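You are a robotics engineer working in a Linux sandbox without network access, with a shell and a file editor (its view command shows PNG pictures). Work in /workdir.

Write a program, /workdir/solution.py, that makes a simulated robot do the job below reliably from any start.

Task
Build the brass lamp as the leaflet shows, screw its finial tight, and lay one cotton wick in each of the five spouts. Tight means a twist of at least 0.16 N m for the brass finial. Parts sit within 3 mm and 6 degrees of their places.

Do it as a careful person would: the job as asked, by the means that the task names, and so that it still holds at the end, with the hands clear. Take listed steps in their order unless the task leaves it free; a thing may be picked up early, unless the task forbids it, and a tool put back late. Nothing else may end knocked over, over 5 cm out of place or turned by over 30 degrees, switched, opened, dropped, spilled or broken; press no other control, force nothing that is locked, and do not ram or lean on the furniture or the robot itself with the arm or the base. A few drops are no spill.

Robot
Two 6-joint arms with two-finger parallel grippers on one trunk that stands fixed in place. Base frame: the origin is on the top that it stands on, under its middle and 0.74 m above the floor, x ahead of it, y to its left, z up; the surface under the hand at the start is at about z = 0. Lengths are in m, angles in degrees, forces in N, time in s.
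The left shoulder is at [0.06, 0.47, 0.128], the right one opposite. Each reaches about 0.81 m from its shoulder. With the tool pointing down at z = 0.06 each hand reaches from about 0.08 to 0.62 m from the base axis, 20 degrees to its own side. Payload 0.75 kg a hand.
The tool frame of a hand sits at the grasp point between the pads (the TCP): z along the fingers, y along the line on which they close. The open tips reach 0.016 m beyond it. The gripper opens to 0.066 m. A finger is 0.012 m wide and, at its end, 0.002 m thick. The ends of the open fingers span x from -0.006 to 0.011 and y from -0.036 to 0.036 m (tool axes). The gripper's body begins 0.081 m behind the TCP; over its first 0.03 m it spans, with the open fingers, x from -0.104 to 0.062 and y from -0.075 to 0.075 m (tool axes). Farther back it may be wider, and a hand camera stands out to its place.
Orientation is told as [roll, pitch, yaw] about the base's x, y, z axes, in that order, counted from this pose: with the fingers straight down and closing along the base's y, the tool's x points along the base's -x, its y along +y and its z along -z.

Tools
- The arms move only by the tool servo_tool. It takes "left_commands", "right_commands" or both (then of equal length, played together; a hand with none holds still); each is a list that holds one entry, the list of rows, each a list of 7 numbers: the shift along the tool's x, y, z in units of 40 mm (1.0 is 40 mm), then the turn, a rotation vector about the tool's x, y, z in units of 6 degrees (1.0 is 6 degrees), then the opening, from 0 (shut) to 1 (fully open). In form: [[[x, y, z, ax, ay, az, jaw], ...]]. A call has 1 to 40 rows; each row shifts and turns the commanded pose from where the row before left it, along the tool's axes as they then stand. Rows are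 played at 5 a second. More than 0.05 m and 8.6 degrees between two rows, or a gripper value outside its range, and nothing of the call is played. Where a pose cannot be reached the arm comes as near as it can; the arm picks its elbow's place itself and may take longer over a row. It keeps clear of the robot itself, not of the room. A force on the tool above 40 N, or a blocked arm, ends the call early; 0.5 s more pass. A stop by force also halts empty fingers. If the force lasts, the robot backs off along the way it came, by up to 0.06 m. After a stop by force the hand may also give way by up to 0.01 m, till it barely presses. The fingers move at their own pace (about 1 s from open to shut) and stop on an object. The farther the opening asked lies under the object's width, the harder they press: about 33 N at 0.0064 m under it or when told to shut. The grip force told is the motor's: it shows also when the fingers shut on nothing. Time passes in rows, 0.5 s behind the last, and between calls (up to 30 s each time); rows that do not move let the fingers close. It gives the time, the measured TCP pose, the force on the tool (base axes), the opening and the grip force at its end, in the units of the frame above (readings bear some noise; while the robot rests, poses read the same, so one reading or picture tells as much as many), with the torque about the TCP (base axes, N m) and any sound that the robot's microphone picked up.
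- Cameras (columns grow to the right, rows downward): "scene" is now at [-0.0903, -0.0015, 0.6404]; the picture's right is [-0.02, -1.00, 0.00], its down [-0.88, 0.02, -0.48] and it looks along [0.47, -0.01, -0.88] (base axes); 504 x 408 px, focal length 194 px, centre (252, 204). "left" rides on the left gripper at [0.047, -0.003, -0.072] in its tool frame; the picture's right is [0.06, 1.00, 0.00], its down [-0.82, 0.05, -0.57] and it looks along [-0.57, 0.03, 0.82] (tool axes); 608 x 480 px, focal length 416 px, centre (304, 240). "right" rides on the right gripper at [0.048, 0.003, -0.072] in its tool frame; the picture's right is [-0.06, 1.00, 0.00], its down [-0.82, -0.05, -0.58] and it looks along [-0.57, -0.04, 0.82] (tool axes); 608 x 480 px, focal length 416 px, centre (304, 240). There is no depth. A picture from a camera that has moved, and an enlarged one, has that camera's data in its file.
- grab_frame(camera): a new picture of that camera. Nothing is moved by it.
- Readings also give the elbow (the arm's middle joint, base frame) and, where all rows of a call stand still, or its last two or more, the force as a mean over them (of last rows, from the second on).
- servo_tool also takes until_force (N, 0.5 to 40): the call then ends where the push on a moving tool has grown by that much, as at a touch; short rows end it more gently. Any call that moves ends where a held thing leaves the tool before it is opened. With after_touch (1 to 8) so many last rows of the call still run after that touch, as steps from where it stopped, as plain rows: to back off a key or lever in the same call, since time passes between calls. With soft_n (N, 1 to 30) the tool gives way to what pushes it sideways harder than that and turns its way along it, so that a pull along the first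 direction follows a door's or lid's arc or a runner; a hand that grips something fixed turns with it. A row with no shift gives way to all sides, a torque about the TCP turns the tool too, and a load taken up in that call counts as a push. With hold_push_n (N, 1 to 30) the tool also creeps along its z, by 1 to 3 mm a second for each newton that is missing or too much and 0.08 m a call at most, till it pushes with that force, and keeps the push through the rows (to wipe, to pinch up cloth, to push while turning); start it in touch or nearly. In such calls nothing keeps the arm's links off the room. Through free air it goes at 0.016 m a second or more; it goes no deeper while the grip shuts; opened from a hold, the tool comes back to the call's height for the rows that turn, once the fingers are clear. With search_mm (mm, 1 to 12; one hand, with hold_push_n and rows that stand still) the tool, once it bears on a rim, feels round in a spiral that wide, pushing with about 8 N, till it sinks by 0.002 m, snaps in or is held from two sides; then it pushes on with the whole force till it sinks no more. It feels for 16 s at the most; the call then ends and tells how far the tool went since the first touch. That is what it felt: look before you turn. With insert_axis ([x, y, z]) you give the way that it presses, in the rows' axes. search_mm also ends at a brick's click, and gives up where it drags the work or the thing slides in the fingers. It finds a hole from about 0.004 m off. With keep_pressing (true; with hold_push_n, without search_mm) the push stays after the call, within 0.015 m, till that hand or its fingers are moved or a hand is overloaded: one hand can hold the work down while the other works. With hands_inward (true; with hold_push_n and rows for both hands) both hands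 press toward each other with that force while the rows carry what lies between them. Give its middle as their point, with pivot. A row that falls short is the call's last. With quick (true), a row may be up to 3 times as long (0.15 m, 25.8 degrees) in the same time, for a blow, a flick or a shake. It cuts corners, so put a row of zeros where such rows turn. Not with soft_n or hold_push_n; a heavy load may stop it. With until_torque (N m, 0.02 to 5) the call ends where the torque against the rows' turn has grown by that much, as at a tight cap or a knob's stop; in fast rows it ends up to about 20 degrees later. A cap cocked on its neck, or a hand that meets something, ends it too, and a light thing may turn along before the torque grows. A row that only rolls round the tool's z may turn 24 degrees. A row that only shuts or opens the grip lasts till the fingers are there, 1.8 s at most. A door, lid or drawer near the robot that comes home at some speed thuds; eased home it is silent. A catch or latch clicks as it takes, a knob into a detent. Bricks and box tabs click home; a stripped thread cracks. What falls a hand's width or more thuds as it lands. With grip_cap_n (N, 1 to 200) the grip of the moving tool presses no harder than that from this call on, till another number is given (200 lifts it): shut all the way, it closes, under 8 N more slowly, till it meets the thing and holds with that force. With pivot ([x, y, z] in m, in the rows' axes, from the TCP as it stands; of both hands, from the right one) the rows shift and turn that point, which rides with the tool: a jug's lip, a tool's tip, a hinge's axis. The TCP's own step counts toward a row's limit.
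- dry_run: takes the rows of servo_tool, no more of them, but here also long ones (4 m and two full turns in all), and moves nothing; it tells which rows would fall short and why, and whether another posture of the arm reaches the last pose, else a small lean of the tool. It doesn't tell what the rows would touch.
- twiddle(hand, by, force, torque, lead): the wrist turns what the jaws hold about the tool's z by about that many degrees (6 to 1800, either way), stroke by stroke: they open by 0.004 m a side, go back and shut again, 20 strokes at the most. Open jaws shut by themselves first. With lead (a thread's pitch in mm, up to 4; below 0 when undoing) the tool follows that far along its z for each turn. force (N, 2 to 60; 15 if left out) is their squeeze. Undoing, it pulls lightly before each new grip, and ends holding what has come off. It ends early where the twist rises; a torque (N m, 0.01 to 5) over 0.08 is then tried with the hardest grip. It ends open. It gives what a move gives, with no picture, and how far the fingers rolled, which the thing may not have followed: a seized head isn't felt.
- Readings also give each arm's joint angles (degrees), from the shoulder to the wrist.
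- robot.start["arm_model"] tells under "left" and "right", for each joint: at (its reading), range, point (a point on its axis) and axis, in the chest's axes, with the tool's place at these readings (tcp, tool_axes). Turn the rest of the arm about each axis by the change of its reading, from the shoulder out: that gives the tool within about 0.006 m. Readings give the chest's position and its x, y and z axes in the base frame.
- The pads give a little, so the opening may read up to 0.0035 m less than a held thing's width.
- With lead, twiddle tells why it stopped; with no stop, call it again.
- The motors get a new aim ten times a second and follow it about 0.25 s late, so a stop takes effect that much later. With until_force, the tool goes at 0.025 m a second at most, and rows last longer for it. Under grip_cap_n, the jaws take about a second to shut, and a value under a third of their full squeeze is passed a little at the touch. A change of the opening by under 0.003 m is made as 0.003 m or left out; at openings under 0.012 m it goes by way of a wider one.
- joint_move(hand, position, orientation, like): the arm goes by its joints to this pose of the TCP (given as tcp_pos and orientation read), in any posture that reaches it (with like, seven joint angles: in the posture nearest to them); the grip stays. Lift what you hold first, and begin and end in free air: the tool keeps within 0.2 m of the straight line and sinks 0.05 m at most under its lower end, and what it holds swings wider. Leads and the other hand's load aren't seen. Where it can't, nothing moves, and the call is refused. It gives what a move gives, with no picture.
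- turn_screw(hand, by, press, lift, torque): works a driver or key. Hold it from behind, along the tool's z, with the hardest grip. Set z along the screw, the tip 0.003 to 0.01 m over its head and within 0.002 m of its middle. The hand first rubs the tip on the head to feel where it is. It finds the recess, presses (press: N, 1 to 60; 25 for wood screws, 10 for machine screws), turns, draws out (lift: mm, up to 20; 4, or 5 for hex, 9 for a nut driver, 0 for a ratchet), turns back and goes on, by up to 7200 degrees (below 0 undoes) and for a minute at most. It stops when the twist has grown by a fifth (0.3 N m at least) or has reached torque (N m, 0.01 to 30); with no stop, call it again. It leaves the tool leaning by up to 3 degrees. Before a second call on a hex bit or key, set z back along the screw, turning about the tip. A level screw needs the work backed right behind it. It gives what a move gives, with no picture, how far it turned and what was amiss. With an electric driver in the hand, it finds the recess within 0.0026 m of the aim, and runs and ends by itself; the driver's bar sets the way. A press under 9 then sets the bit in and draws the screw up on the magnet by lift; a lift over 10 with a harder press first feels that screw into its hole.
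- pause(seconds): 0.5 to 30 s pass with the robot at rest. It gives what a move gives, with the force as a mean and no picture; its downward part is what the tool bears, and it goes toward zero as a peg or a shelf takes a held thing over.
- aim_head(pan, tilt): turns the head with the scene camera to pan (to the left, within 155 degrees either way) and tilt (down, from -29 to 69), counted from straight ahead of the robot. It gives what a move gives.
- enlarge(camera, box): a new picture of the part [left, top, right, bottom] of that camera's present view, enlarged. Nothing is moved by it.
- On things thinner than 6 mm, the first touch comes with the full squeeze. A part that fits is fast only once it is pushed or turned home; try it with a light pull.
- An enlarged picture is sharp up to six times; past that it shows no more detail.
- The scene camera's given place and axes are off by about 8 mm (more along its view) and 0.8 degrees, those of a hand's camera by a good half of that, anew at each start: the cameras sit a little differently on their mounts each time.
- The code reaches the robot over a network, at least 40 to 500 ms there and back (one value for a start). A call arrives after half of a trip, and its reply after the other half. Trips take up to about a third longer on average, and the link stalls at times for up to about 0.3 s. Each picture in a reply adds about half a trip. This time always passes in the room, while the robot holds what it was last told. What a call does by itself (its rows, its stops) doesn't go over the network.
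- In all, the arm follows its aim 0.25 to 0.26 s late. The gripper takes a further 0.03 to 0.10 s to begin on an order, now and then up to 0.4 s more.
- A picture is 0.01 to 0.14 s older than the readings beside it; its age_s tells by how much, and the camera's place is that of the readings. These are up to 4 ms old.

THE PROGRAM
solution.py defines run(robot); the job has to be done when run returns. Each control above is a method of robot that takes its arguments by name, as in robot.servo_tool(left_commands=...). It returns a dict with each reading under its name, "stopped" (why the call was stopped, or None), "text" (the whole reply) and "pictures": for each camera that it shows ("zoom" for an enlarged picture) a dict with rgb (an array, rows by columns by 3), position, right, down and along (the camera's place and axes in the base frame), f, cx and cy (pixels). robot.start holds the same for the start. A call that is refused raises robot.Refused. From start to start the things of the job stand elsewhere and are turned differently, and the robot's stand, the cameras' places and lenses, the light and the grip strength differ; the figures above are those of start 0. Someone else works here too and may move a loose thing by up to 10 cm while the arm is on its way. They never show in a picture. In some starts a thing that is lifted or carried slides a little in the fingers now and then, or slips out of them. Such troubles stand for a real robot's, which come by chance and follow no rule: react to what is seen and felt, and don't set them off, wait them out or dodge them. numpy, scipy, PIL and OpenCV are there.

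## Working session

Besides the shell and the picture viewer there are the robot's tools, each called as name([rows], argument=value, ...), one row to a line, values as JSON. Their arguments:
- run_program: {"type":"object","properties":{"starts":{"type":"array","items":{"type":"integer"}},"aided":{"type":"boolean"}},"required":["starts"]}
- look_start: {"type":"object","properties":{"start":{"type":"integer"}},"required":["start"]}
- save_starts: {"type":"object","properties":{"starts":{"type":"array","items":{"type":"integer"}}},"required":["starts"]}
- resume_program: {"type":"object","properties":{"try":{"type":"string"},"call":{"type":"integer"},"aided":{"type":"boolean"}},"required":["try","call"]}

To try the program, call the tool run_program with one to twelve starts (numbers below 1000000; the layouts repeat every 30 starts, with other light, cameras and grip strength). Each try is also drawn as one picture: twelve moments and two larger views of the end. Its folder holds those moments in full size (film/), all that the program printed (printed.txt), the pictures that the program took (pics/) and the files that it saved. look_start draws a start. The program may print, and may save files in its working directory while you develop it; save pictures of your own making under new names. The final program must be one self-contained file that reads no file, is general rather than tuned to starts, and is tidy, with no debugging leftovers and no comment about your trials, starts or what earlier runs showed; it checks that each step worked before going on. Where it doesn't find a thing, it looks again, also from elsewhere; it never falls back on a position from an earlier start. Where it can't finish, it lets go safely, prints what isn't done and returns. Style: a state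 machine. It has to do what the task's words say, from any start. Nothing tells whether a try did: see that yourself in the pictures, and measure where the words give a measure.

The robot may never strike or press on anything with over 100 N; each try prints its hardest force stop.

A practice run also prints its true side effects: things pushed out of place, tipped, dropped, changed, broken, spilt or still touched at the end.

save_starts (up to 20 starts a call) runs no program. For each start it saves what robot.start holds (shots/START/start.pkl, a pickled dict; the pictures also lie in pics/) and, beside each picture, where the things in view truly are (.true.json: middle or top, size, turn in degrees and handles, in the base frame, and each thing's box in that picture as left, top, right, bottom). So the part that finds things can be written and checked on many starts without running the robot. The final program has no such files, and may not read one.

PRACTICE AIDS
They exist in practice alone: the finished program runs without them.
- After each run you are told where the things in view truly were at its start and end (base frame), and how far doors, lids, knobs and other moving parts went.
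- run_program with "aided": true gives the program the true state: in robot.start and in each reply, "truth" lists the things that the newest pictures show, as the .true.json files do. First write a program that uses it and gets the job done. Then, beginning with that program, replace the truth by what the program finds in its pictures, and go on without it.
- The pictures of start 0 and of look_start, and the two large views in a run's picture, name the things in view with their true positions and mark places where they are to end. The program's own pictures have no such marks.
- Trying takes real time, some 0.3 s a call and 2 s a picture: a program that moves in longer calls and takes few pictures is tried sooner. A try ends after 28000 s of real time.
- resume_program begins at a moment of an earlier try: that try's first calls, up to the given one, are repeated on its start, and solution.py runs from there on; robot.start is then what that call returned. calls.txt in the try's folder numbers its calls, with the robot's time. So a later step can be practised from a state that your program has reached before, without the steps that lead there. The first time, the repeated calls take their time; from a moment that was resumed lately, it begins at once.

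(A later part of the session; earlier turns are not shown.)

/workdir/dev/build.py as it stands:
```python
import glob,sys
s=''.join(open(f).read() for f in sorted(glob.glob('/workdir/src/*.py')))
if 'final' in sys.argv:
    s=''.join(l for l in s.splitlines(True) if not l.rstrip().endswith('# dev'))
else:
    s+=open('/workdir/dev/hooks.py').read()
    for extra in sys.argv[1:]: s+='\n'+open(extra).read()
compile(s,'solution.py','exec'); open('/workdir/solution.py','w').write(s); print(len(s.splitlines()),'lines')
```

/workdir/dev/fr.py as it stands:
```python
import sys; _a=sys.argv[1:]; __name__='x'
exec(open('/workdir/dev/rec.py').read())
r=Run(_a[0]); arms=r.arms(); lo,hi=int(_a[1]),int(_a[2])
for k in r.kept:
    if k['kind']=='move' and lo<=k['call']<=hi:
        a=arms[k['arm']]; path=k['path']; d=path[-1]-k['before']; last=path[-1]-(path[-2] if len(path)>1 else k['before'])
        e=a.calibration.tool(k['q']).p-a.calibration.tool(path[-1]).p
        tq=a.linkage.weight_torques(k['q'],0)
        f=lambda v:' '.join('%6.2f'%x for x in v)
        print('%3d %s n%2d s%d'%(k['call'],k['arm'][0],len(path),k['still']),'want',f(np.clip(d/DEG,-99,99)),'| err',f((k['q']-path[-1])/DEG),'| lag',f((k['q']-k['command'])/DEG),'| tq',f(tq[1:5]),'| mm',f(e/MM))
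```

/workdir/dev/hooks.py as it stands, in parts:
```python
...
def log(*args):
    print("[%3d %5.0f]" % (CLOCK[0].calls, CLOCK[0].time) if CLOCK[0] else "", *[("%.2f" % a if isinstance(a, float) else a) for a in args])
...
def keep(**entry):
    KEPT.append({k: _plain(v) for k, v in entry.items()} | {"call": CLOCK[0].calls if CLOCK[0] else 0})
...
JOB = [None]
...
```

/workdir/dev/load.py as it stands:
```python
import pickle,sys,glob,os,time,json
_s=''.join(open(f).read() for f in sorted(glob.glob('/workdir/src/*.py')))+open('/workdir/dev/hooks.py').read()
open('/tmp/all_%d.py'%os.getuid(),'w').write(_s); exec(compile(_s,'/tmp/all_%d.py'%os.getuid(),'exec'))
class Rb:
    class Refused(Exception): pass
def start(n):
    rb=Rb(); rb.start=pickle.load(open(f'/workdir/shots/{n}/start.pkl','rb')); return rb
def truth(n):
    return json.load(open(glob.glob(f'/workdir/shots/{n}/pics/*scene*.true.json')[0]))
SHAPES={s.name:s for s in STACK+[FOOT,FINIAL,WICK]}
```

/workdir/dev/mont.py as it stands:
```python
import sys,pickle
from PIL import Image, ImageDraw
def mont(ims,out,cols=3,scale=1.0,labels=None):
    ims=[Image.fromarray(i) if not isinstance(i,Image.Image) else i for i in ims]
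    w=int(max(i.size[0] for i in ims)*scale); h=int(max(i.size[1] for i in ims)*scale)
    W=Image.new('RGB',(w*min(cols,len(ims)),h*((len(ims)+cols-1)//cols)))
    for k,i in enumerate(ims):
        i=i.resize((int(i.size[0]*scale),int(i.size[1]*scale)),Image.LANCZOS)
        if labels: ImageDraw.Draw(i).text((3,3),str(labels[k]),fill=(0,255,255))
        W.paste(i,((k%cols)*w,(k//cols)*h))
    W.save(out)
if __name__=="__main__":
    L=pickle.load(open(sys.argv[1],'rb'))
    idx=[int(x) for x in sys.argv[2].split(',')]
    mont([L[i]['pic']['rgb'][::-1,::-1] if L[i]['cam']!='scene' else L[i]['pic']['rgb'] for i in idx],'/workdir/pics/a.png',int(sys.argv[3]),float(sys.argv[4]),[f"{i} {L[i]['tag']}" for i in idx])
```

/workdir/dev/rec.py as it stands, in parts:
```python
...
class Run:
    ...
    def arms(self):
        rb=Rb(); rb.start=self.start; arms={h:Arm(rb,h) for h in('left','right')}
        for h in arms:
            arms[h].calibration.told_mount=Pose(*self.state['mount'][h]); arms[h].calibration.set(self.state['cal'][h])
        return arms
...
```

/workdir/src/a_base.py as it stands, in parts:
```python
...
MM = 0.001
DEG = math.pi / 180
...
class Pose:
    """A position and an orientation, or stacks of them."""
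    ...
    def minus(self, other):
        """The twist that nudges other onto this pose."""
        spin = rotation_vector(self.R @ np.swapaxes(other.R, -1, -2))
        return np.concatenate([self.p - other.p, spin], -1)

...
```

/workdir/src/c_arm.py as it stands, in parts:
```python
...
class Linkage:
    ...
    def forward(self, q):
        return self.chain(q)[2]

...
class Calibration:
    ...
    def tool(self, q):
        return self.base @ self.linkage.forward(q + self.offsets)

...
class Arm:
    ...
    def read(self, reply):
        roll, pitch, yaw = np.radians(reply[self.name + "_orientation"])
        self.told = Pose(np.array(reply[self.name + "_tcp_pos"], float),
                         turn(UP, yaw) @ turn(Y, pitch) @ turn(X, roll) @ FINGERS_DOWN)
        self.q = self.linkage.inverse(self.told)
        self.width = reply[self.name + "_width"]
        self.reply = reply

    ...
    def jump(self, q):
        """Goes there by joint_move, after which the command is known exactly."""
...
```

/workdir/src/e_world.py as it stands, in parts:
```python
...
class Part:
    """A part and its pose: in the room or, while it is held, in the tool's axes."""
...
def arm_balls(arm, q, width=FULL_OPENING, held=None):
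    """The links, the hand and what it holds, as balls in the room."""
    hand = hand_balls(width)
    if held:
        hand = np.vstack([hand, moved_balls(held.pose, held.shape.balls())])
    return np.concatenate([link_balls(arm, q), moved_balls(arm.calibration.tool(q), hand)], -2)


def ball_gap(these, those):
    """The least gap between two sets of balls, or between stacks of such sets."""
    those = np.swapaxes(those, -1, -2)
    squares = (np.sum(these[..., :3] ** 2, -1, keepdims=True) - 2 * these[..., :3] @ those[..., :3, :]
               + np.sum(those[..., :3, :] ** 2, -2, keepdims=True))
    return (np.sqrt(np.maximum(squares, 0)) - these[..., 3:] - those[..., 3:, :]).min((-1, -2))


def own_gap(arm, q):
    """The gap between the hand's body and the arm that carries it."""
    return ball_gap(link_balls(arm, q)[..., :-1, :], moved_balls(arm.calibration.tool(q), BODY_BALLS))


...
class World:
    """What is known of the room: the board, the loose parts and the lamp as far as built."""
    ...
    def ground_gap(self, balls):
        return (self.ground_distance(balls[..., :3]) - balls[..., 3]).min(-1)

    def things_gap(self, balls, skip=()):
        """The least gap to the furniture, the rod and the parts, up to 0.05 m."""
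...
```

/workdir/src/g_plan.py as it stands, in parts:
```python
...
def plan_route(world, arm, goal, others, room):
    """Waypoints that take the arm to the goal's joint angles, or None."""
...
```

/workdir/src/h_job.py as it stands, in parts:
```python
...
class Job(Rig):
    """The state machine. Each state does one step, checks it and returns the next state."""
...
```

```bash
cd /workdir && python - <<'E'
import sys; __name__='x'
exec(open('/workdir/dev/rec.py').read())
r=Run('011'); a=r.arms()['left']
for k in r.kept[:70:2]:
    rep=r.record[k['call']-1][2]
    d=a.linkage.forward(k['q']).minus(a.linkage.forward(k['command']))
    print(k['call'],k['tag'],rep['time'],rep['left_contact_force'],rep.get('left_mean force'),rep['left_moment'],'off mm',d[:3]/MM,d[3:]/DEG, '| R',rep['right_tcp_pos'],rep['right_contact_force'],rep['right_joint angles'][1:4:2])
print(r.record[1][2]['text'])
E
```

```text
3 pre5 4.2 [3.5, -10.0, 1.9] None [0.16, 0.01, 0.18] off mm [  1.38  -3.59 -18.21] [1.96 1.35 0.23] | R [0.3746, -0.4133, 0.2962] [4.9, 1.6, 3.2] [-19.3, 99.1]
5 j5 6.1 [2.6, -8.3, 1.0] None [0.15, 0.02, 0.18] off mm [  1.28  -3.39 -18.01] [1.74 1.27 0.25] | R [0.3745, -0.4137, 0.2961] [4.3, 1.5, 3.1] [-19.3, 99.1]
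7 j5 8.1 [1.0, -4.9, -1.6] None [-0.09, -0.11, -0.09] off mm [  1.18  -3.19 -17.81] [1.99 1.34 0.05] | R [0.3746, -0.414, 0.296] [3.0, 1.9, 2.0] [-19.4, 99.2]
9 j5 10.0 [1.5, -4.4, -1.5] None [-0.11, -0.07, -0.07] off mm [  1.08  -3.19 -17.41] [1.77 1.26 0.17] | R [0.3745, -0.4141, 0.296] [3.1, 1.1, 2.3] [-19.4, 99.2]
11 j5 12.0 [1.7, -3.2, -1.9] None [-0.04, -0.07, -0.08] off mm [  0.98  -2.79 -17.11] [1.88 1.25 0.04] | R [0.3744, -0.4142, 0.2961] [4.1, 2.1, 1.9] [-19.4, 99.2]
13 j5 14.0 [1.0, -1.6, -0.4] None [-0.06, -0.07, -0.05] off mm [  0.88  -2.69 -16.71] [1.73 1.21 0.23] | R [0.3744, -0.4142, 0.2961] [2.9, 1.0, 0.4] [-19.5, 99.3]
15 j5 15.9 [1.3, -2.6, -1.9] None [-0.09, -0.09, -0.05] off mm [  0.88  -2.79 -16.31] [1.72 1.24 0.04] | R [0.3743, -0.4143, 0.2962] [2.3, 0.7, 0.9] [-19.5, 99.3]
17 j5 17.9 [2.1, -3.7, -0.3] None [0.01, -0.03, -0.01] off mm [  0.88  -2.69 -15.91] [1.57 1.21 0.32] | R [0.3742, -0.4143, 0.2963] [2.8, 0.0, 0.5] [-19.5, 99.3]
19 j5 19.8 [1.0, -2.9, 0.1] None [0.04, -0.04, 0.02] off mm [  0.78  -2.59 -15.61] [1.68 1.19 0.1 ] | R [0.3742, -0.4144, 0.2964] [2.0, 1.7, 0.8] [-19.6, 99.3]
21 j0 21.8 [2.0, -5.6, 0.8] None [0.05, 0.05, 0.06] off mm [ -0.    -3.73 -14.91] [ 1.82  1.1  -0.37] | R [0.3741, -0.4144, 0.2965] [1.8, 1.4, 0.5] [-19.6, 99.3]
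23 j0 23.8 [3.0, -5.9, 1.5] None [0.11, 0.12, 0.11] off mm [  0.35  -3.15 -15.11] [ 1.81  1.1  -0.33] | R [0.374, -0.4146, 0.2965] [1.7, 1.0, 0.9] [-19.6, 99.3]
25 j0 25.7 [1.9, -3.8, -0.7] None [0.1, -0.04, 0.04] off mm [  0.81  -2.17 -15.21] [ 1.76  1.19 -0.09] | R [0.374, -0.4146, 0.2966] [1.9, 1.0, 0.5] [-19.6, 99.3]
27 j0 27.7 [0.8, -0.6, -1.8] None [-0.01, -0.07, -0.05] off mm [  0.56  -2.49 -14.81] [ 1.69  1.15 -0.11] | R [0.3739, -0.4146, 0.2967] [2.0, 0.5, 0.9] [-19.6, 99.3]
29 j0 29.6 [2.3, -4.4, 0.0] None [0.04, -0.05, 0.01] off mm [  0.52  -2.61 -14.61] [ 1.69  1.15 -0.07] | R [0.3739, -0.4146, 0.2968] [2.5, 0.2, -0.4] [-19.7, 99.3]
31 j0 31.6 [2.0, -4.8, -0.8] None [0.06, -0.02, 0.06] off mm [  0.18  -2.74 -14.51] [ 1.57  1.2  -0.2 ] | R [0.3738, -0.4147, 0.2969] [3.0, 0.9, -0.7] [-19.7, 99.3]
33 j0 33.5 [1.6, -4.7, -0.9] None [0.03, 0.01, 0.03] off mm [ -0.06  -2.76 -14.01] [ 1.57  1.2  -0.26] | R [0.3738, -0.4147, 0.297] [0.8, 1.4, 0.1] [-19.7, 99.3]
35 j0 35.5 [2.3, -2.8, 0.1] None [0.07, -0.03, -0.01] off mm [ -0.4   -2.98 -13.81] [ 1.5   1.16 -0.28] | R [0.3736, -0.4146, 0.2971] [1.5, 0.6, -0.1] [-19.7, 99.3]
37 pre2 37.5 [3.1, -6.4, 2.1] None [0.01, -0.01, 0.02] off mm [  0.26  -2.61 -12.6 ] [ 1.25  1.03 -0.12] | R [0.3736, -0.4146, 0.2972] [1.7, -0.4, 0.0] [-19.7, 99.3]
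39 j2 39.4 [1.8, -2.3, -1.4] None [-0.15, -0.01, -0.09] off mm [  0.1   -2.38 -12.04] [1.34 0.98 0.01] | R [0.3736, -0.4146, 0.2972] [1.3, 0.8, 1.4] [-19.8, 99.3]
41 j2 41.4 [2.7, -4.0, 0.6] None [-0.08, 0.05, -0.05] off mm [  0.14  -2.56 -11.18] [1.26 0.93 0.01] | R [0.3735, -0.4146, 0.2973] [0.8, -0.2, 0.0] [-19.8, 99.3]
43 j2 43.3 [2.7, -7.3, 2.4] None [0.07, 0.04, 0.08] off mm [ -0.22  -2.04 -11.83] [ 1.3   0.96 -0.06] | R [0.3735, -0.4147, 0.2974] [0.9, 0.4, 0.9] [-19.8, 99.3]
45 j2 45.3 [2.7, -5.9, 2.3] None [0.12, 0.14, 0.11] off mm [ -0.08  -2.12 -11.67] [ 1.28  0.96 -0.  ] | R [0.3734, -0.4147, 0.2975] [1.1, -0.3, 0.9] [-19.8, 99.3]
47 j2 47.3 [2.9, -5.5, 1.9] None [0.07, 0.08, 0.06] off mm [ -0.23  -1.6  -11.91] [1.26 0.95 0.06] | R [0.3734, -0.4147, 0.2976] [2.2, -0.3, 0.2] [-19.8, 99.3]
49 j2 49.2 [1.4, -2.5, 0.3] None [-0.11, -0.01, -0.06] off mm [ -0.59  -1.98 -11.25] [1.24 0.94 0.03] | R [0.3734, -0.4149, 0.2978] [0.9, 0.0, 0.0] [-19.8, 99.3]
51 j2 51.2 [1.7, -3.4, 0.4] None [-0.02, 0.03, 0.03] off mm [ -0.45  -2.17 -10.6 ] [1.15 0.9  0.03] | R [0.3733, -0.4149, 0.2978] [2.3, 1.2, 0.9] [-19.9, 99.4]
53 j2 53.1 [2.8, -5.9, 1.5] None [0.06, 0.06, 0.02] off mm [ -0.8   -1.85 -10.94] [1.2  0.93 0.05] | R [0.3733, -0.4149, 0.2977] [1.6, 0.2, 1.0] [-19.9, 99.4]
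55 j4 55.1 [0.2, 0.0, -1.4] None [-0.15, -0.02, -0.15] off mm [ -0.48  -2.01 -10.87] [ 1.27  0.87 -0.04] | R [0.3732, -0.415, 0.2977] [2.2, 1.4, 0.8] [-19.9, 99.4]
57 j4 57.0 [1.7, -4.0, 1.2] None [-0.12, -0.04, -0.09] off mm [ -0.47  -2.03 -11.27] [ 1.15  0.83 -0.14] | R [0.3732, -0.415, 0.2977] [1.6, 0.2, 1.0] [-19.9, 99.4]
59 j4 59.0 [2.5, -4.9, 1.5] None [0.04, 0.05, 0.04] off mm [ -0.36  -2.04 -11.67] [ 1.17  0.86 -0.22] | R [0.3731, -0.415, 0.2977] [2.4, -0.7, 0.5] [-19.9, 99.4]
61 j4 61.1 [2.0, -4.4, 0.9] None [-0.03, -0.04, -0.05] off mm [ -0.45  -1.86 -12.37] [ 1.13  0.85 -0.26] | R [0.3731, -0.415, 0.2977] [1.7, 0.5, 0.7] [-19.9, 99.4]
63 j4 63.0 [2.2, -3.1, 0.7] None [-0.13, 0.01, -0.12] off mm [ -1.04  -1.08 -12.26] [1.21 0.92 0.03] | R [0.373, -0.415, 0.2978] [0.8, 0.8, 0.6] [-19.9, 99.4]
65 j4 65.0 [1.3, -3.2, 0.1] None [-0.09, 0.05, -0.07] off mm [ -0.92  -1.39 -12.16] [ 1.1   0.88 -0.07] | R [0.373, -0.4151, 0.2978] [0.6, 0.4, 0.2] [-20.0, 99.4]
67 j4 66.9 [1.4, -2.7, 0.3] None [-0.1, 0.04, -0.02] off mm [ -0.71  -1.81 -12.17] [ 0.98  0.83 -0.17] | R [0.373, -0.4151, 0.2978] [0.9, 0.3, 1.0] [-20.0, 99.4]
69 j4 68.9 [2.8, -4.0, 0.5] None [-0.12, 0.01, -0.08] off mm [ -0.6   -2.02 -12.17] [ 0.93  0.82 -0.21] | R [0.3729, -0.4151, 0.2979] [0.5, -0.1, 1.2] [-20.0, 99.4]
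71 pre5 70.8 [0.4, 1.3, -1.7] None [-0.2, -0.03, -0.09] off mm [ -1.19  -0.58 -12.27] [1.02 0.96 0.29] | R [0.3729, -0.4151, 0.2979] [0.2, 0.8, 0.1] [-20.0, 99.5]
time: 3.2
left_tcp_pos: [0.3577, 0.1306, 0.2305]
left_orientation: [-11.0, -38.0, 33.7]
left_contact_force: [4.0, -8.7, 2.3]
left_moment: [0.13, 0.11, 0.12]
left_width: 0.066
left_grip_force: 0.0
left_joint angles: [64.8, 10.8, 0.0, 84.2, -39.4, 80.3, 99.9]
left_elbow: [0.109, 0.366, 0.4111]
right_tcp_pos: [0.3747, -0.4132, 0.2962]
right_orientation: [0.0, -19.8, 9.7]
right_contact_force: [4.8, 2.1, 3.7]
right_moment: [-0.05, 0.19, -0.06]
right_width: 0.066
right_grip_force: 0.0
right_joint angles: [10.3, -19.3, 0.0, 99.1, -0.2, 80.5, 0.6]
right_elbow: [0.018, -0.478, 0.4311]
chest position: [0.0001, 0.0002, 0.128]
chest axes: [[1.0, 0.0, 0.0], [0.0, 1.0, 0.0], [0.0, 0.0, 1.0]]
head pan, tilt: [-1.3, 61.6]
```

```bash
cd /workdir && python dev/rec.py 010_start0 58,59,65,66,68,77,101,102,119 3 0.75; python dev/fr.py 010_start0 62 121 | grep ' l ' | cut -c1-200
```

```text
 62 l n 1 s2 want   0.35  -0.42   1.19  -1.30  -0.59  -0.70 | err   0.02   0.30  -0.80  -0.13   0.09   0.26 | lag  -0.29   3.68  -0.42  -0.59   0.51   0.17 | tq   8.24   3.58  -0.49   0.03 | mm  -0.17
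 63 l n 1 s2 want  -0.02  -0.30   0.80   0.13  -0.09  -0.26 | err   0.01  -0.13  -0.10  -0.09  -0.01   0.24 | lag  -0.24   3.45  -0.28  -0.90   0.48   0.33 | tq   8.21   3.58  -0.49   0.03 | mm  -0.06
 64 l n 1 s2 want  -0.01   0.13   0.10   0.09   0.01  -0.24 | err   0.01  -0.15   0.28  -0.06  -0.08  -0.21 | lag  -0.21   0.46   0.02  -0.93   0.40   0.04 | tq   8.21   3.59  -0.50   0.02 | mm   0.04
 67 l n 9 s2 want  -0.09  -0.81   4.29  -0.52  -1.96  -3.08 | err   0.08  -0.09   0.09  -0.01  -0.02   0.03 | lag  -0.09   3.39   0.03  -0.55   0.47   0.14 | tq   8.18   3.62  -0.50  -0.00 | mm   0.64
 69 l n 6 s0 want  -0.08  -0.63   6.46  -0.93  -3.30  -4.91 | err  -0.20  -2.02  -0.47   0.96  -0.26  -0.12 | lag  -0.27   1.45  -0.53   0.42   0.23  -0.02 | tq   8.02   3.67  -0.51  -0.02 | mm   0.31
 70 l n10 s0 want   0.20   2.23   6.91  -1.68  -3.61  -5.33 | err   0.16  -0.26   0.79  -0.52  -0.57  -0.04 | lag  -0.14   0.24   0.40  -0.39  -0.26  -0.02 | tq   8.15   3.65  -0.50  -0.10 | mm   0.44
 71 l n 6 s0 want  -0.16   1.41   4.07   0.20  -2.97  -4.82 | err   0.02   0.12  -0.15   0.09   0.36   0.09 | lag  -0.05   0.44   0.01  -0.83   0.27   0.08 | tq   8.21   3.59  -0.50  -0.14 | mm   0.30
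 72 l n 7 s0 want  -0.02   1.76   3.77  -0.12  -3.62  -4.53 | err   0.06   0.09  -0.16  -0.31   0.18   0.12 | lag   0.01   0.50  -0.11  -0.55   0.34   0.18 | tq   8.26   3.51  -0.49  -0.18 | mm  -0.12
 73 l n 7 s0 want  -0.06   2.43   2.72   0.51  -3.18  -4.22 | err  -0.06   0.31  -0.18   0.04   0.15   0.12 | lag  -0.06   0.78  -0.24  -0.81   0.44   0.26 | tq   8.34   3.40  -0.48  -0.21 | mm  -0.44
 74 l n 2 s1 want   0.06   0.17   0.52   0.01  -0.63  -0.78 | err  -0.04  -0.04  -0.08   0.01   0.05   0.40 | lag  -0.33   0.65  -0.27  -0.80   0.44   0.62 | tq   8.34   3.39  -0.47  -0.22 | mm  -0.27
 76 l n 5 s0 want  -4.39  -0.76  -5.84  -1.46   7.27   2.85 | err  -0.04   0.63  -0.37   0.22  -0.00   0.08 | lag  -0.11   2.92   0.43  -0.02  -0.17  -0.35 | tq   8.42   3.48  -0.49  -0.20 | mm  -0.03
 83 l n18 s1 want  83.73 -60.57  36.27 -51.13 -14.15  99.00 | err   0.15   1.25   0.02  -0.01   0.13   0.33 | lag  -0.15   1.49  -0.22  -0.10   0.55  -0.04 | tq   3.11   3.93   0.00   0.21 | mm   3.18
 87 l n16 s1 want -99.00  31.35  26.72  61.55 -12.74 -99.00 | err   0.25  -0.66   0.15   0.61  -0.39  -0.28 | lag   0.15  -0.08  -0.07  -0.22   0.12   0.22 | tq   4.89   2.43  -0.35  -0.37 | mm   1.00
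 89 l n 5 s1 want   5.23   5.50   0.05   4.97  -4.21  -3.46 | err  -0.15  -0.32   0.27   0.18  -0.18  -0.03 | lag  -0.34  -0.19   0.29  -0.21   0.06   0.27 | tq   5.15   2.19  -0.31  -0.40 | mm  -0.88
 90 l n 3 s2 want   1.91   1.85  -0.23   1.89  -1.30  -1.26 | err  -0.06  -0.10   0.17   0.20  -0.13  -0.22 | lag  -0.35  -0.19   0.35  -0.07  -0.01   0.06 | tq   5.24   2.12  -0.30  -0.41 | mm  -0.34
 92 l n 5 s0 want   0.00  -6.59  -0.98  -3.88   2.68   8.07 | err   0.09  -0.08   0.31   0.15  -0.28  -0.25 | lag  -0.17   2.06   0.85   0.05  -0.46  -0.39 | tq   4.98   2.50  -0.35  -0.36 | mm   0.54
 94 l n22 s1 want  16.17  23.54 -81.78 -11.54  41.33  44.47 | err   0.14   0.40  -0.40  -0.66   0.05   0.34 | lag  -0.20   0.31   0.82  -0.79  -0.32   0.02 | tq   8.20   3.61  -0.50   0.01 | mm  -0.10
 96 l n 2 s2 want  -1.10  -1.09   6.14   3.30  -2.86  -5.58 | err  -0.11  -0.49   0.00  -0.14   0.30   0.21 | lag  -0.03   3.13  -0.12  -0.72   0.33   0.34 | tq   8.11   3.64  -0.53  -0.02 | mm  -1.34
 97 l n 1 s2 want   0.11   0.49  -0.00   0.14  -0.30  -0.21 | err  -0.12   0.22   0.07   0.01  -0.06  -0.26 | lag  -0.36   0.41  -0.05  -0.67   0.18   0.01 | tq   8.17   3.65  -0.53  -0.03 | mm  -1.00
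 98 l n 1 s2 want   0.12  -0.22  -0.07  -0.01   0.06   0.26 | err   0.05  -0.49  -0.01  -0.01   0.29   0.01 | lag  -0.28   2.80   0.95  -0.59  -0.05  -0.06 | tq   8.11   3.64  -0.53  -0.02 | mm   0.26
 99 l n 1 s2 want  -0.05   0.49   0.01   0.01  -0.29  -0.01 | err  -0.10  -0.26  -0.17  -0.02   0.14   0.09 | lag  -0.10   0.08   0.75  -0.61   0.34   0.04 | tq   8.13   3.64  -0.53  -0.02 | mm  -0.97
100 l n 1 s2 want   0.10   0.26   0.17   0.02  -0.14  -0.09 | err   0.01  -0.13   0.38  -0.00   0.00   0.00 | lag  -0.28   0.03   0.26  -0.64   0.30   0.10 | tq   8.14   3.64  -0.53  -0.03 | mm   0.13
103 l n 1 s2 want  -0.06   0.39  -1.50  -2.84   0.98   0.97 | err   0.01   0.13  -0.04  -0.34  -0.28  -0.01 | lag  -0.06   0.21   0.91  -0.33  -0.41  -0.08 | tq   8.18   3.64  -0.51  -0.02 | mm  -0.44
104 l n 1 s2 want  -0.01  -0.13   0.04   0.34   0.28   0.01 | err  -0.06  -0.03   0.06   0.03   0.30   0.27 | lag  -0.12   2.93   0.21  -0.64  -0.03   0.19 | tq   8.16   3.63  -0.51  -0.03 | mm  -0.62
105 l n 1 s2 want   0.06   0.03  -0.06  -0.03  -0.30  -0.27 | err   0.06  -0.15   0.22  -0.11  -0.31  -0.26 | lag  -0.22   0.95   1.14  -0.46  -0.01  -0.17 | tq   8.16   3.64  -0.51  -0.02 | mm   0.45
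106 l n 1 s2 want  -0.06   0.15  -0.22   0.11   0.31   0.26 | err   0.05  -0.07   0.10  -0.11  -0.20  -0.29 | lag  -0.01   0.10   1.18  -0.76  -0.31  -0.37 | tq   8.16   3.64  -0.51  -0.02 | mm   0.36
107 l n 1 s2 want  -0.05   0.07  -0.10   0.11   0.20   0.29 | err  -0.03  -0.02   0.07   0.19  -0.11  -0.27 | lag  -0.06   0.10   1.22  -0.53  -0.36  -0.55 | tq   8.16   3.64  -0.51  -0.02 | mm   0.13
110 l n 9 s2 want   0.10  -0.41   3.51  -0.61  -1.95  -2.74 | err  -0.09  -0.09   0.12   0.09   0.13   0.16 | lag  -0.27   2.85   0.31  -0.13   0.21   0.08 | tq   8.14   3.65  -0.51  -0.05 | mm  -0.63
112 l n 6 s0 want   0.09   0.15   5.21  -0.73  -3.22  -4.64 | err   0.12   0.09  -0.07  -0.35   0.16   0.60 | lag  -0.13   0.20   0.12  -0.58   0.24   0.51 | tq   8.16   3.65  -0.51  -0.09 | mm   0.25
113 l n 7 s0 want  -0.12   0.90   5.36  -0.08  -3.80  -5.74 | err  -0.01   0.08  -0.09  -0.04   0.14   0.21 | lag  -0.05   0.25   0.05  -0.52   0.34   0.54 | tq   8.18   3.60  -0.50  -0.13 | mm  -0.22
114 l n 7 s0 want   0.01   1.72   4.03  -0.07  -3.49  -4.87 | err  -0.01  -0.02   0.12   0.01  -0.07  -0.23 | lag  -0.07   0.21   0.20  -0.47   0.22   0.25 | tq   8.23   3.52  -0.49  -0.17 | mm  -0.08
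115 l n 7 s0 want   0.01   2.50   2.69   0.13  -3.01  -4.07 | err   0.01  -0.02  -0.13  -0.16   0.11   0.09 | lag  -0.06   0.19   0.03  -0.75   0.35   0.40 | tq   8.30   3.42  -0.48  -0.21 | mm  -0.23
116 l n 2 s1 want  -0.01   0.49   0.49   0.20  -0.59  -0.76 | err   0.02  -0.13   0.26  -0.16  -0.32  -0.12 | lag  -0.03   0.07   0.33  -0.75  -0.00   0.26 | tq   8.30   3.40  -0.48  -0.21 | mm  -0.18
118 l n 5 s0 want  -4.41  -0.62  -6.04  -1.40   7.31   2.91 | err   0.12   0.08  -0.39   0.42   0.01   0.18 | lag   0.09   2.90   0.64  -0.06  -0.32  -0.29 | tq   8.38   3.50  -0.49  -0.19 | mm   1.77
120 l n10 s1 want  23.74 -21.88  30.73 -21.03 -10.85  -9.42 | err  -0.26  -0.10   0.11   0.40   0.09  -0.47 | lag  -0.50  -0.04   0.36  -0.30   0.18  -0.17 | tq   6.38   3.31  -0.31  -0.20 | mm  -0.53
```

View /workdir/pics/a.png

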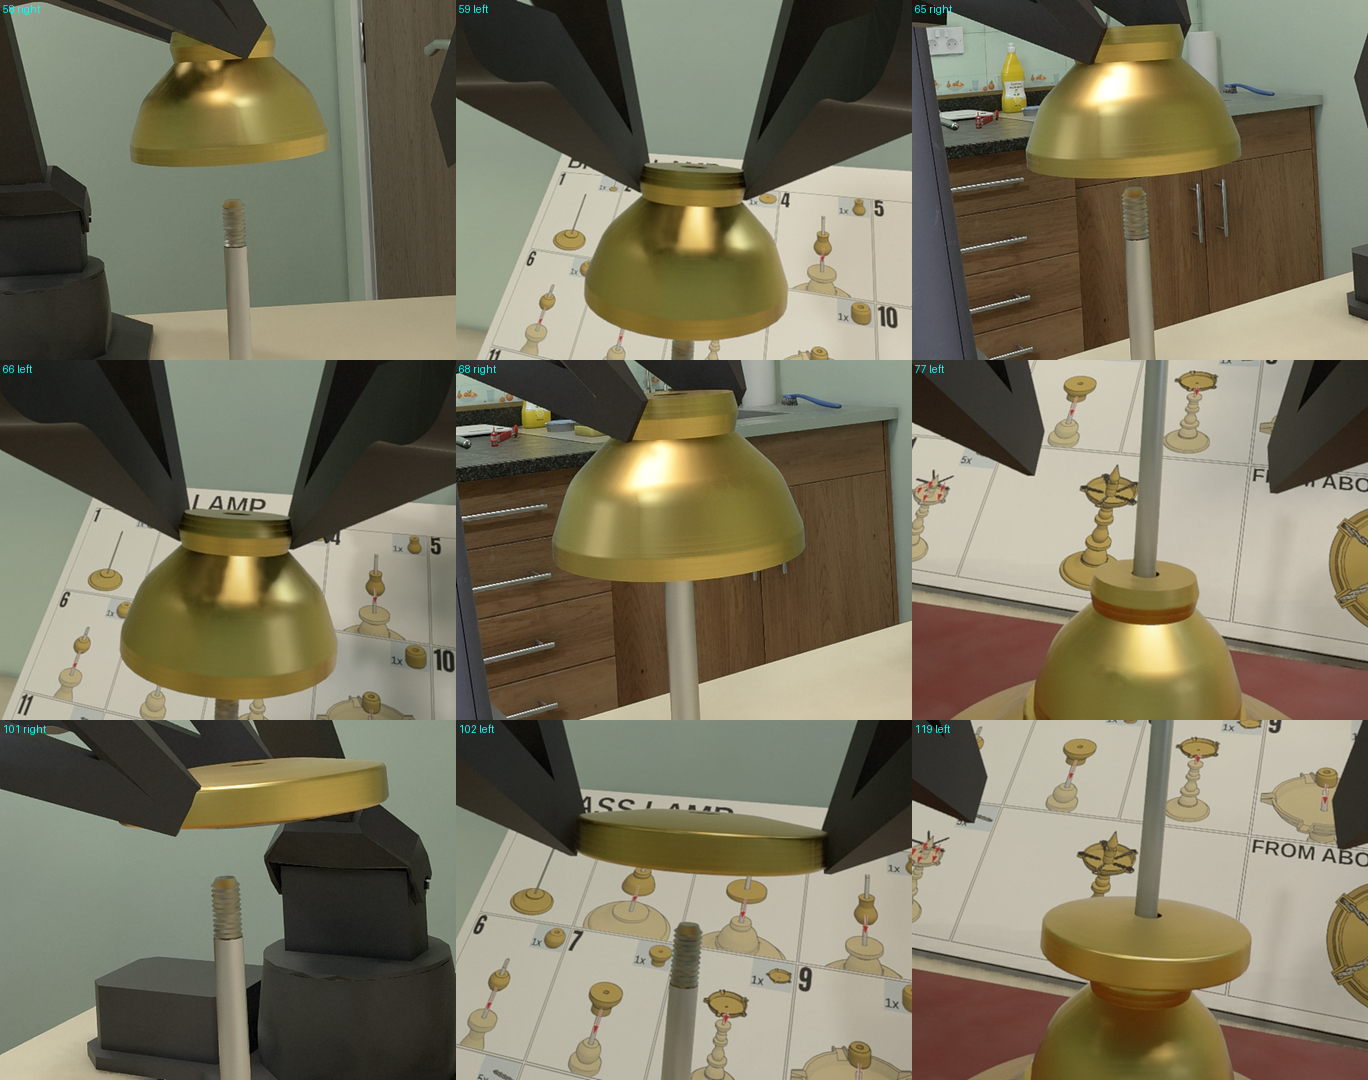

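```bash
cd /workdir && cat >> dev/rec.py <<'E'
def world_of(r):
    s=r.state; W=World(Pose(*s['board'])); W.rails=s['rails']; mk=lambda t:Part(SHAPES[t[0]],Pose(t[1],t[2]))
    W.foot=mk(s['foot']); W.loose=[mk(t) for t in s['loose']]; W.built=[mk(t) for t in s['built']]; return W
E
python - <<'E'
import sys; __name__='x'
exec(open('/workdir/dev/rec.py').read())
r=Run('010_start0'); A=r.arms(); W=world_of(r); W.loose=[]
W.furniture_distance=lambda p:np.ones(p.shape[:-1])
for k in r.kept:
    if k['kind']=='move' and 117<=k['call']<=134:
        a=A[k['arm']]; path=np.vstack([k['before'],k['path']]); d=np.vstack([path[i]+np.outer(np.linspace(0,1,4)[:-1],path[i+1]-path[i]) for i in range(len(path)-1)])
        g=W.things_gap(arm_balls(a,d,0.066)); print(k['call'],k['arm'],len(path),'min gap %.1f at %d/%d'%(g.min()/MM,g.argmin(),len(g)), (g[:14]/MM).round(0), r.record[k['call']-1][2]['time'])
for c in (119,121,130,134): print(c,r.record[c-1][1])
E
python dev/rec.py 010_start0 121,130,134,135 2 0.8
```

```text
118 left 6 min gap 4.0 at 0/15 [ 4.  4.  5.  6.  8. 11. 14. 17. 21. 25. 29. 33. 37. 39.] 229.3
120 left 11 min gap -7.5 at 10/30 [42. 43. 42. 37. 27. 16.  6. -3. -5. -5. -8. -7. -3.  0.] 233.9
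122 left 6 min gap 50.0 at 0/15 [50. 50. 50. 50. 50. 50. 50. 50. 50. 50. 50. 50. 50. 50.] 235.8
123 left 4 min gap 50.0 at 0/9 [50. 50. 50. 50. 50. 50. 50. 50. 50.] 237.4
124 left 2 min gap 50.0 at 0/3 [50. 50. 50.] 238.6
125 left 2 min gap 50.0 at 0/3 [50. 50. 50.] 239.8
126 left 2 min gap 50.0 at 0/3 [50. 50. 50.] 240.9
127 left 2 min gap 50.0 at 0/3 [50. 50. 50.] 242.1
129 left 6 min gap 50.0 at 0/15 [50. 50. 50. 50. 50. 50. 50. 50. 50. 50. 50. 50. 50. 50.] 244.9
131 left 18 min gap 50.0 at 0/51 [50. 50. 50. 50. 50. 50. 50. 50. 50. 50. 50. 50. 50. 50.] 249.3
132 right 9 min gap 50.0 at 0/24 [50. 50. 50. 50. 50. 50. 50. 50. 50. 50. 50. 50. 50. 50.] 252.3
133 left 3 min gap 50.0 at 0/6 [50. 50. 50. 50. 50. 50.] 253.7
119 {'camera': 'left', 'box': [157, 0, 484, 259]}
121 {'camera': 'left', 'box': [182, 0, 442, 205]}
130 {'camera': 'left', 'box': [158, 15, 472, 263]}
134 {'camera': 'right', 'box': [174, 87, 424, 285]}
```

View /workdir/pics/a.png

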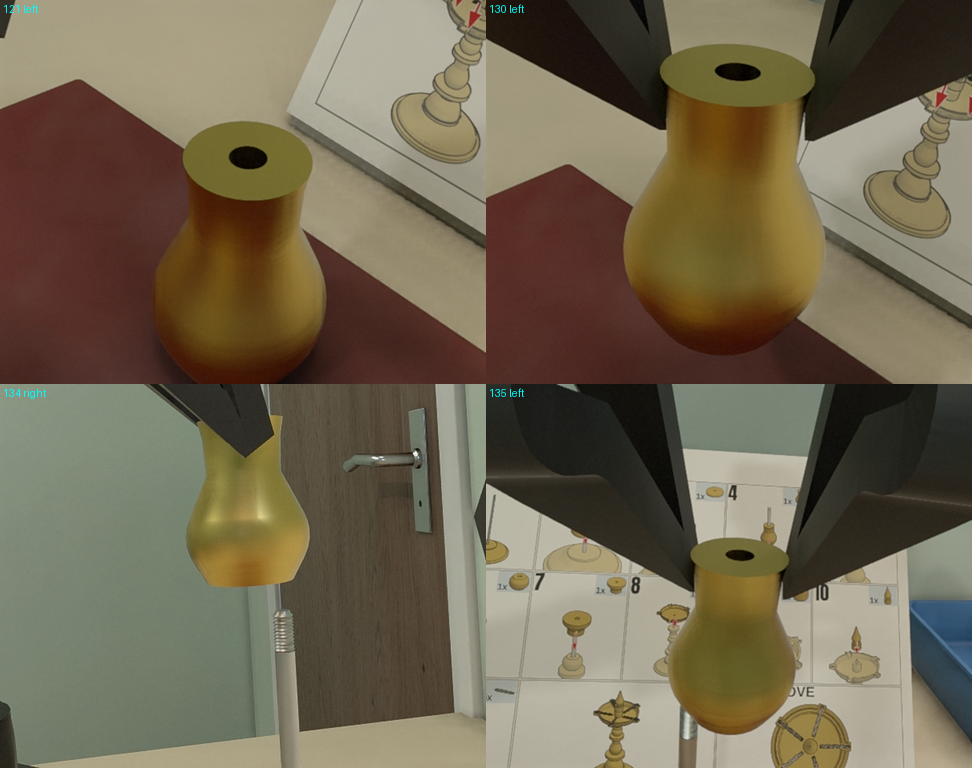

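```bash
cd /workdir && python - <<'E'
import sys; __name__='x'
exec(open('/workdir/dev/rec.py').read())
r=Run('010_start0'); A=r.arms(); W=world_of(r)
k=[k for k in r.kept if k['kind']=='move' and k['call']==120][0]
L,R=A['left'],A['right']; L.read(r.record[117][2]); R.read(r.record[117][2])
oth=arm_balls(R,R.q)
for q in (k['before'],k['path'][-1]):
    b=arm_balls(L,q[None]); print(W.things_gap(b),W.ground_gap(b),ball_gap(b,oth),own_gap(L,q[None]), np.degrees(q))
print(np.degrees(k['path']))
L.jaw=0.066
for room in (0.02,0.01): print(np.degrees(plan_route(W,L,k['path'][-1],oth,room) or 0))
b=arm_balls(L,k['path']); print(W.things_gap(b)/MM)
print(L.calibration.tool(k['path']).p/MM)
E
```

```text
[-0.03] [0.1] [0.14] [0.04] [ -94.77   40.29   64.15   51.84   94.3  -114.19]
[0.05] [0.08] [0.18] [0.04] [ -71.03   18.41   94.88   30.82   83.45 -123.61]
[[ -93.27   38.41   65.25   50.01   94.93 -114.54]
 [ -90.24   34.61   67.47   46.32   96.18 -115.24]
 [ -87.17   30.75   69.72   42.57   97.46 -115.96]
 [ -84.05   26.83   72.01   38.76   98.76 -116.69]
 [ -80.88   22.84   74.34   34.89  100.07 -117.43]
 [ -77.65   18.78   76.72   30.94  101.42 -118.19]
 [ -75.32   17.61   81.36   29.86   97.81 -119.59]
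 [ -73.48   17.96   87.17   30.27   91.63 -121.31]
 [ -71.62   18.3    93.     30.68   85.44 -123.05]
 [ -71.03   18.41   94.88   30.82   83.45 -123.61]]
[[ -76.54   17.38   77.53   29.58  101.88 -118.45]
 [ -71.03   18.41   94.88   30.82   83.45 -123.61]]
[[ -76.54   17.38   77.53   29.58  101.88 -118.45]
 [ -71.03   18.41   94.88   30.82   83.45 -123.61]]
[-13.03   6.13  -4.58  -3.37   8.46  37.08  42.58  48.84  50.    47.51]
[[192.93 -32.9  137.72]
 [210.42 -10.74 151.21]
 [225.48  12.78 164.41]
 [237.94  37.37 177.27]
 [247.72  62.8  189.82]
 [254.72  88.89 202.08]
 [266.1  101.75 185.06]
 [278.91 110.52 152.92]
 [289.17 122.61 120.91]
 [291.87 127.17 110.7 ]]
```

```bash
cd /workdir && cat > dev/ex5.py <<'E'
def STATE_OF(job): return dict(cal={n: a.calibration.values for n, a in job.arms.items()}, mount={n: (a.calibration.told_mount.p, a.calibration.told_mount.R) for n, a in job.arms.items()})
def main(robot):
    JOB[0] = job = Job(robot); a = job.arms["left"]; r = job.arms["right"]
    r.jump(np.radians([10, -20, 100, 0, 80, 0]))
    a.jump(np.radians([-65, 10, 85, 40, 80, -100]))
    a.band = lambda q: (0 * q, 0 * q)
    def go(tag, c):
        a.jump(c)
        j = np.radians(np.delete(a.reply["left_joint angles"], 2)) * a.linkage.signs
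        keep(kind="ex", tag=tag, q=a.q, command=a.command)
        log("%.1f" % a.reply["time"], tag, "cmd", np.degrees(a.command), "lag", np.degrees(a.q - a.command), np.degrees(j - a.command))
    e = np.eye(6) * DEG
    for j, first, step, n in ((5, 2, 0.12, 10), (0, 1.5, 0.03, 10), (2, 2.0, 0.05, 10), (4, 2, 0.08, 10), (3, 2, 0.08, 8), (1, 3, 0.04, 8), (1, -4, -0.04, 8)):
        go("pre%d" % j, a.command + e[j] * first)
        for _ in range(n):
            go("j%d" % j, a.command + e[j] * step)
    print(a.reply["text"])
E
python dev/build.py dev/ex5.py
```

```text
1868 lines
```

run_program(starts=[0], aided=true)

```text
start 0: the program ran to its end; ended at 59 s after 73 calls; force stops 0; side effects: none; picture: runs/012_start0/film.png
truly, at the start (base frame, m): brass lamp foot middle [0.227, -0.022, 0.12], turned 90.0 degrees; brass bell piece middle [0.276, 0.232, 0.028], turned -77.0 degrees; brass large collar middle [0.131, 0.104, 0.018], turned 103.0 degrees; brass vase piece middle [0.304, 0.157, 0.035], turned -146.0 degrees; brass small collar middle [0.112, 0.203, 0.018], turned 90.0 degrees; brass stem bead middle [0.175, 0.256, 0.022], turned -62.0 degrees; brass flared piece middle [0.219, 0.123, 0.025], turned 122.0 degrees; brass top sleeve middle [0.129, -0.064, 0.021], turned 33.0 degrees; brass oil dish middle [0.255, -0.207, 0.025], turned -80.0 degrees; cotton wick middle [0.117, -0.162, 0.023], turned 0.0 degrees; cotton wick middle [0.117, -0.197, 0.023], turned 0.0 degrees; cotton wick middle [0.117, -0.232, 0.023], turned 0.0 degrees; cotton wick middle [0.117, -0.267, 0.023], turned 0.0 degrees; brass finial middle [0.081, 0.006, 0.024], turned -174.0 degrees; brass lamp leaflet middle [0.469, -0.001, 0.133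], turned -93.0 degrees; red work board middle [0.202, -0.022, 0.01], turned -90.0 degrees
truly, at the end (base frame, m): brass lamp foot middle [0.227, -0.022, 0.12], turned 90.0 degrees; brass bell piece middle [0.276, 0.232, 0.028], turned -77.0 degrees; brass large collar middle [0.131, 0.104, 0.018], turned 103.0 degrees; brass vase piece middle [0.304, 0.157, 0.035], turned -146.0 degrees; brass small collar middle [0.112, 0.203, 0.018], turned 90.0 degrees; brass stem bead middle [0.175, 0.256, 0.022], turned -62.0 degrees; brass flared piece middle [0.219, 0.123, 0.025], turned 122.0 degrees; brass top sleeve middle [0.129, -0.064, 0.021], turned 33.0 degrees; brass oil dish middle [0.255, -0.207, 0.025], turned -80.0 degrees; cotton wick middle [0.117, -0.162, 0.023], turned 0.0 degrees; cotton wick middle [0.117, -0.197, 0.023], turned 0.0 degrees; cotton wick middle [0.117, -0.232, 0.023], turned 0.0 degrees; cotton wick middle [0.117, -0.267, 0.023], turned 0.0 degrees; brass finial middle [0.081, 0.006, 0.024], turned -174.0 degrees; brass lamp leaflet middle [0.469, -0.001, 0.133], turned -93.0 degrees; orange t-shirt middle [0.48, -0.451, 0.036], its own corners (two of the hem, then the upper outer ends) [[0.559, -0.447, 0.005], [0.487, -0.455, 0.005], [0.431, -0.353, 0.005], [0.535, -0.528, 0.005]], the middle of its top edge [0.396, -0.428, 0.009], 20% lying open
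1 ]
[ 62    50] 50.4 j1 cmd [-63.2   11.78  86.74  42.64  82.8  -96.8 ] lag [-0.01  0.06  0.3  -0.32  0.02 -0.06] [ 0.    0.02  0.36 -0.44 -0.1   0.1 ]
[ 63    51] 51.1 j1 cmd [-63.2   11.82  86.74  42.64  82.8  -96.8 ] lag [-0.04 -0.02  0.39 -0.31 -0.07 -0.05] [ 0.   -0.02  0.36 -0.44 -0.1   0.1 ]
[ 64    52] 51.9 j1 cmd [-63.2   11.86  86.74  42.64  82.8  -96.8 ] lag [-0.04  0.04  0.35 -0.32 -0.01 -0.09] [ 0.   -0.06  0.36 -0.44 -0.1  -0.  ]
[ 65    53] 52.8 pre1 cmd [-63.2    7.86  86.74  42.64  82.8  -96.8 ] lag [ 0.03  2.38  0.4  -0.26 -0.12 -0.01] [ 0.1   2.34  0.36 -0.34 -0.1   0.1 ]
[ 66    54] 53.6 j1 cmd [-63.2    7.82  86.74  42.64  82.8  -96.8 ] lag [-0.01  2.35  0.31 -0.26 -0.01 -0.01] [ 0.    2.28  0.36 -0.24 -0.1   0.1 ]
[ 67    54] 54.3 j1 cmd [-63.2    7.78  86.74  42.64  82.8  -96.8 ] lag [ 0.    2.33  0.33 -0.26 -0.01 -0.04] [ 0.    2.32  0.36 -0.24 -0.1   0.1 ]
[ 68    55] 55.1 j1 cmd [-63.2    7.74  86.74  42.64  82.8  -96.8 ] lag [ 0.01  2.34  0.3  -0.26  0.02 -0.  ] [ 0.    2.26  0.36 -0.24 -0.1   0.1 ]
[ 69    56] 55.9 j1 cmd [-63.2    7.7   86.74  42.64  82.8  -96.8 ] lag [ 0.01  2.31  0.37 -0.25 -0.07  0.  ] [ 0.    2.3   0.36 -0.24  0.    0.1 ]
[ 70    57] 56.7 j1 cmd [-63.2    7.66  86.74  42.64  82.8  -96.8 ] lag [ 0.    2.32  0.37 -0.25 -0.05  0.02] [ 0.    2.34  0.36 -0.24  0.    0.1 ]
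[ 71    57] 57.4 j1 cmd [-63.2    7.62  86.74  42.64  82.8  -96.8 ] lag [ 0.01  2.1   0.33 -0.24 -0.03 -0.01] [ 0.    2.08  0.36 -0.24  0.    0.1 ]
[ 72    58] 58.2 j1 cmd [-63.2    7.58  86.74  42.64  82.8  -96.8 ] lag [ 0.01  2.12  0.34 -0.24 -0.03  0.01] [ 0.    2.12  0.36 -0.24  0.    0.1 ]
[ 73    59] 59.0 j1 cmd [-63.2    7.54  86.74  42.64  82.8  -96.8 ] lag [ 0.01  2.16  0.31 -0.24 -0.    0.03] [ 0.    2.06  0.36 -0.24  0.    0.1 ]
time: 59.0
left_tcp_pos: [0.3665, 0.1603, 0.2302]
left_orientation: [-4.2, -41.9, 29.8]
left_contact_force: [2.5, -5.3, -0.5]
left_moment: [0.08, -0.01, 0.07]
left_width: 0.066
left_grip_force: 0.0
left_joint angles: [63.2, 9.6, 0.0, 87.1, -42.4, 82.8, 96.7]
left_elbow: [0.1088, 0.3729, 0.414]
right_tcp_pos: [0.3731, -0.4146, 0.2973]
right_orientation: [-0.1, -20.4, 10.0]
right_contact_force: [0.4, 0.6, 0.0]
right_moment: [0.02, 0.04, 0.0]
right_width: 0.066
right_grip_force: 0.0
right_joint angles: [10.1, -20.0, 0.0, 99.5, -0.2, 80.1, 0.0]
right_elbow: [0.0141, -0.478, 0.4302]
chest position: [0.0001, 0.0002, 0.128]
chest axes: [[1.0, 0.0, 0.0], [0.0, 1.0, 0.0], [0.0, 0.0, 1.0]]
head pan, tilt: [-1.3, 61.6]
```

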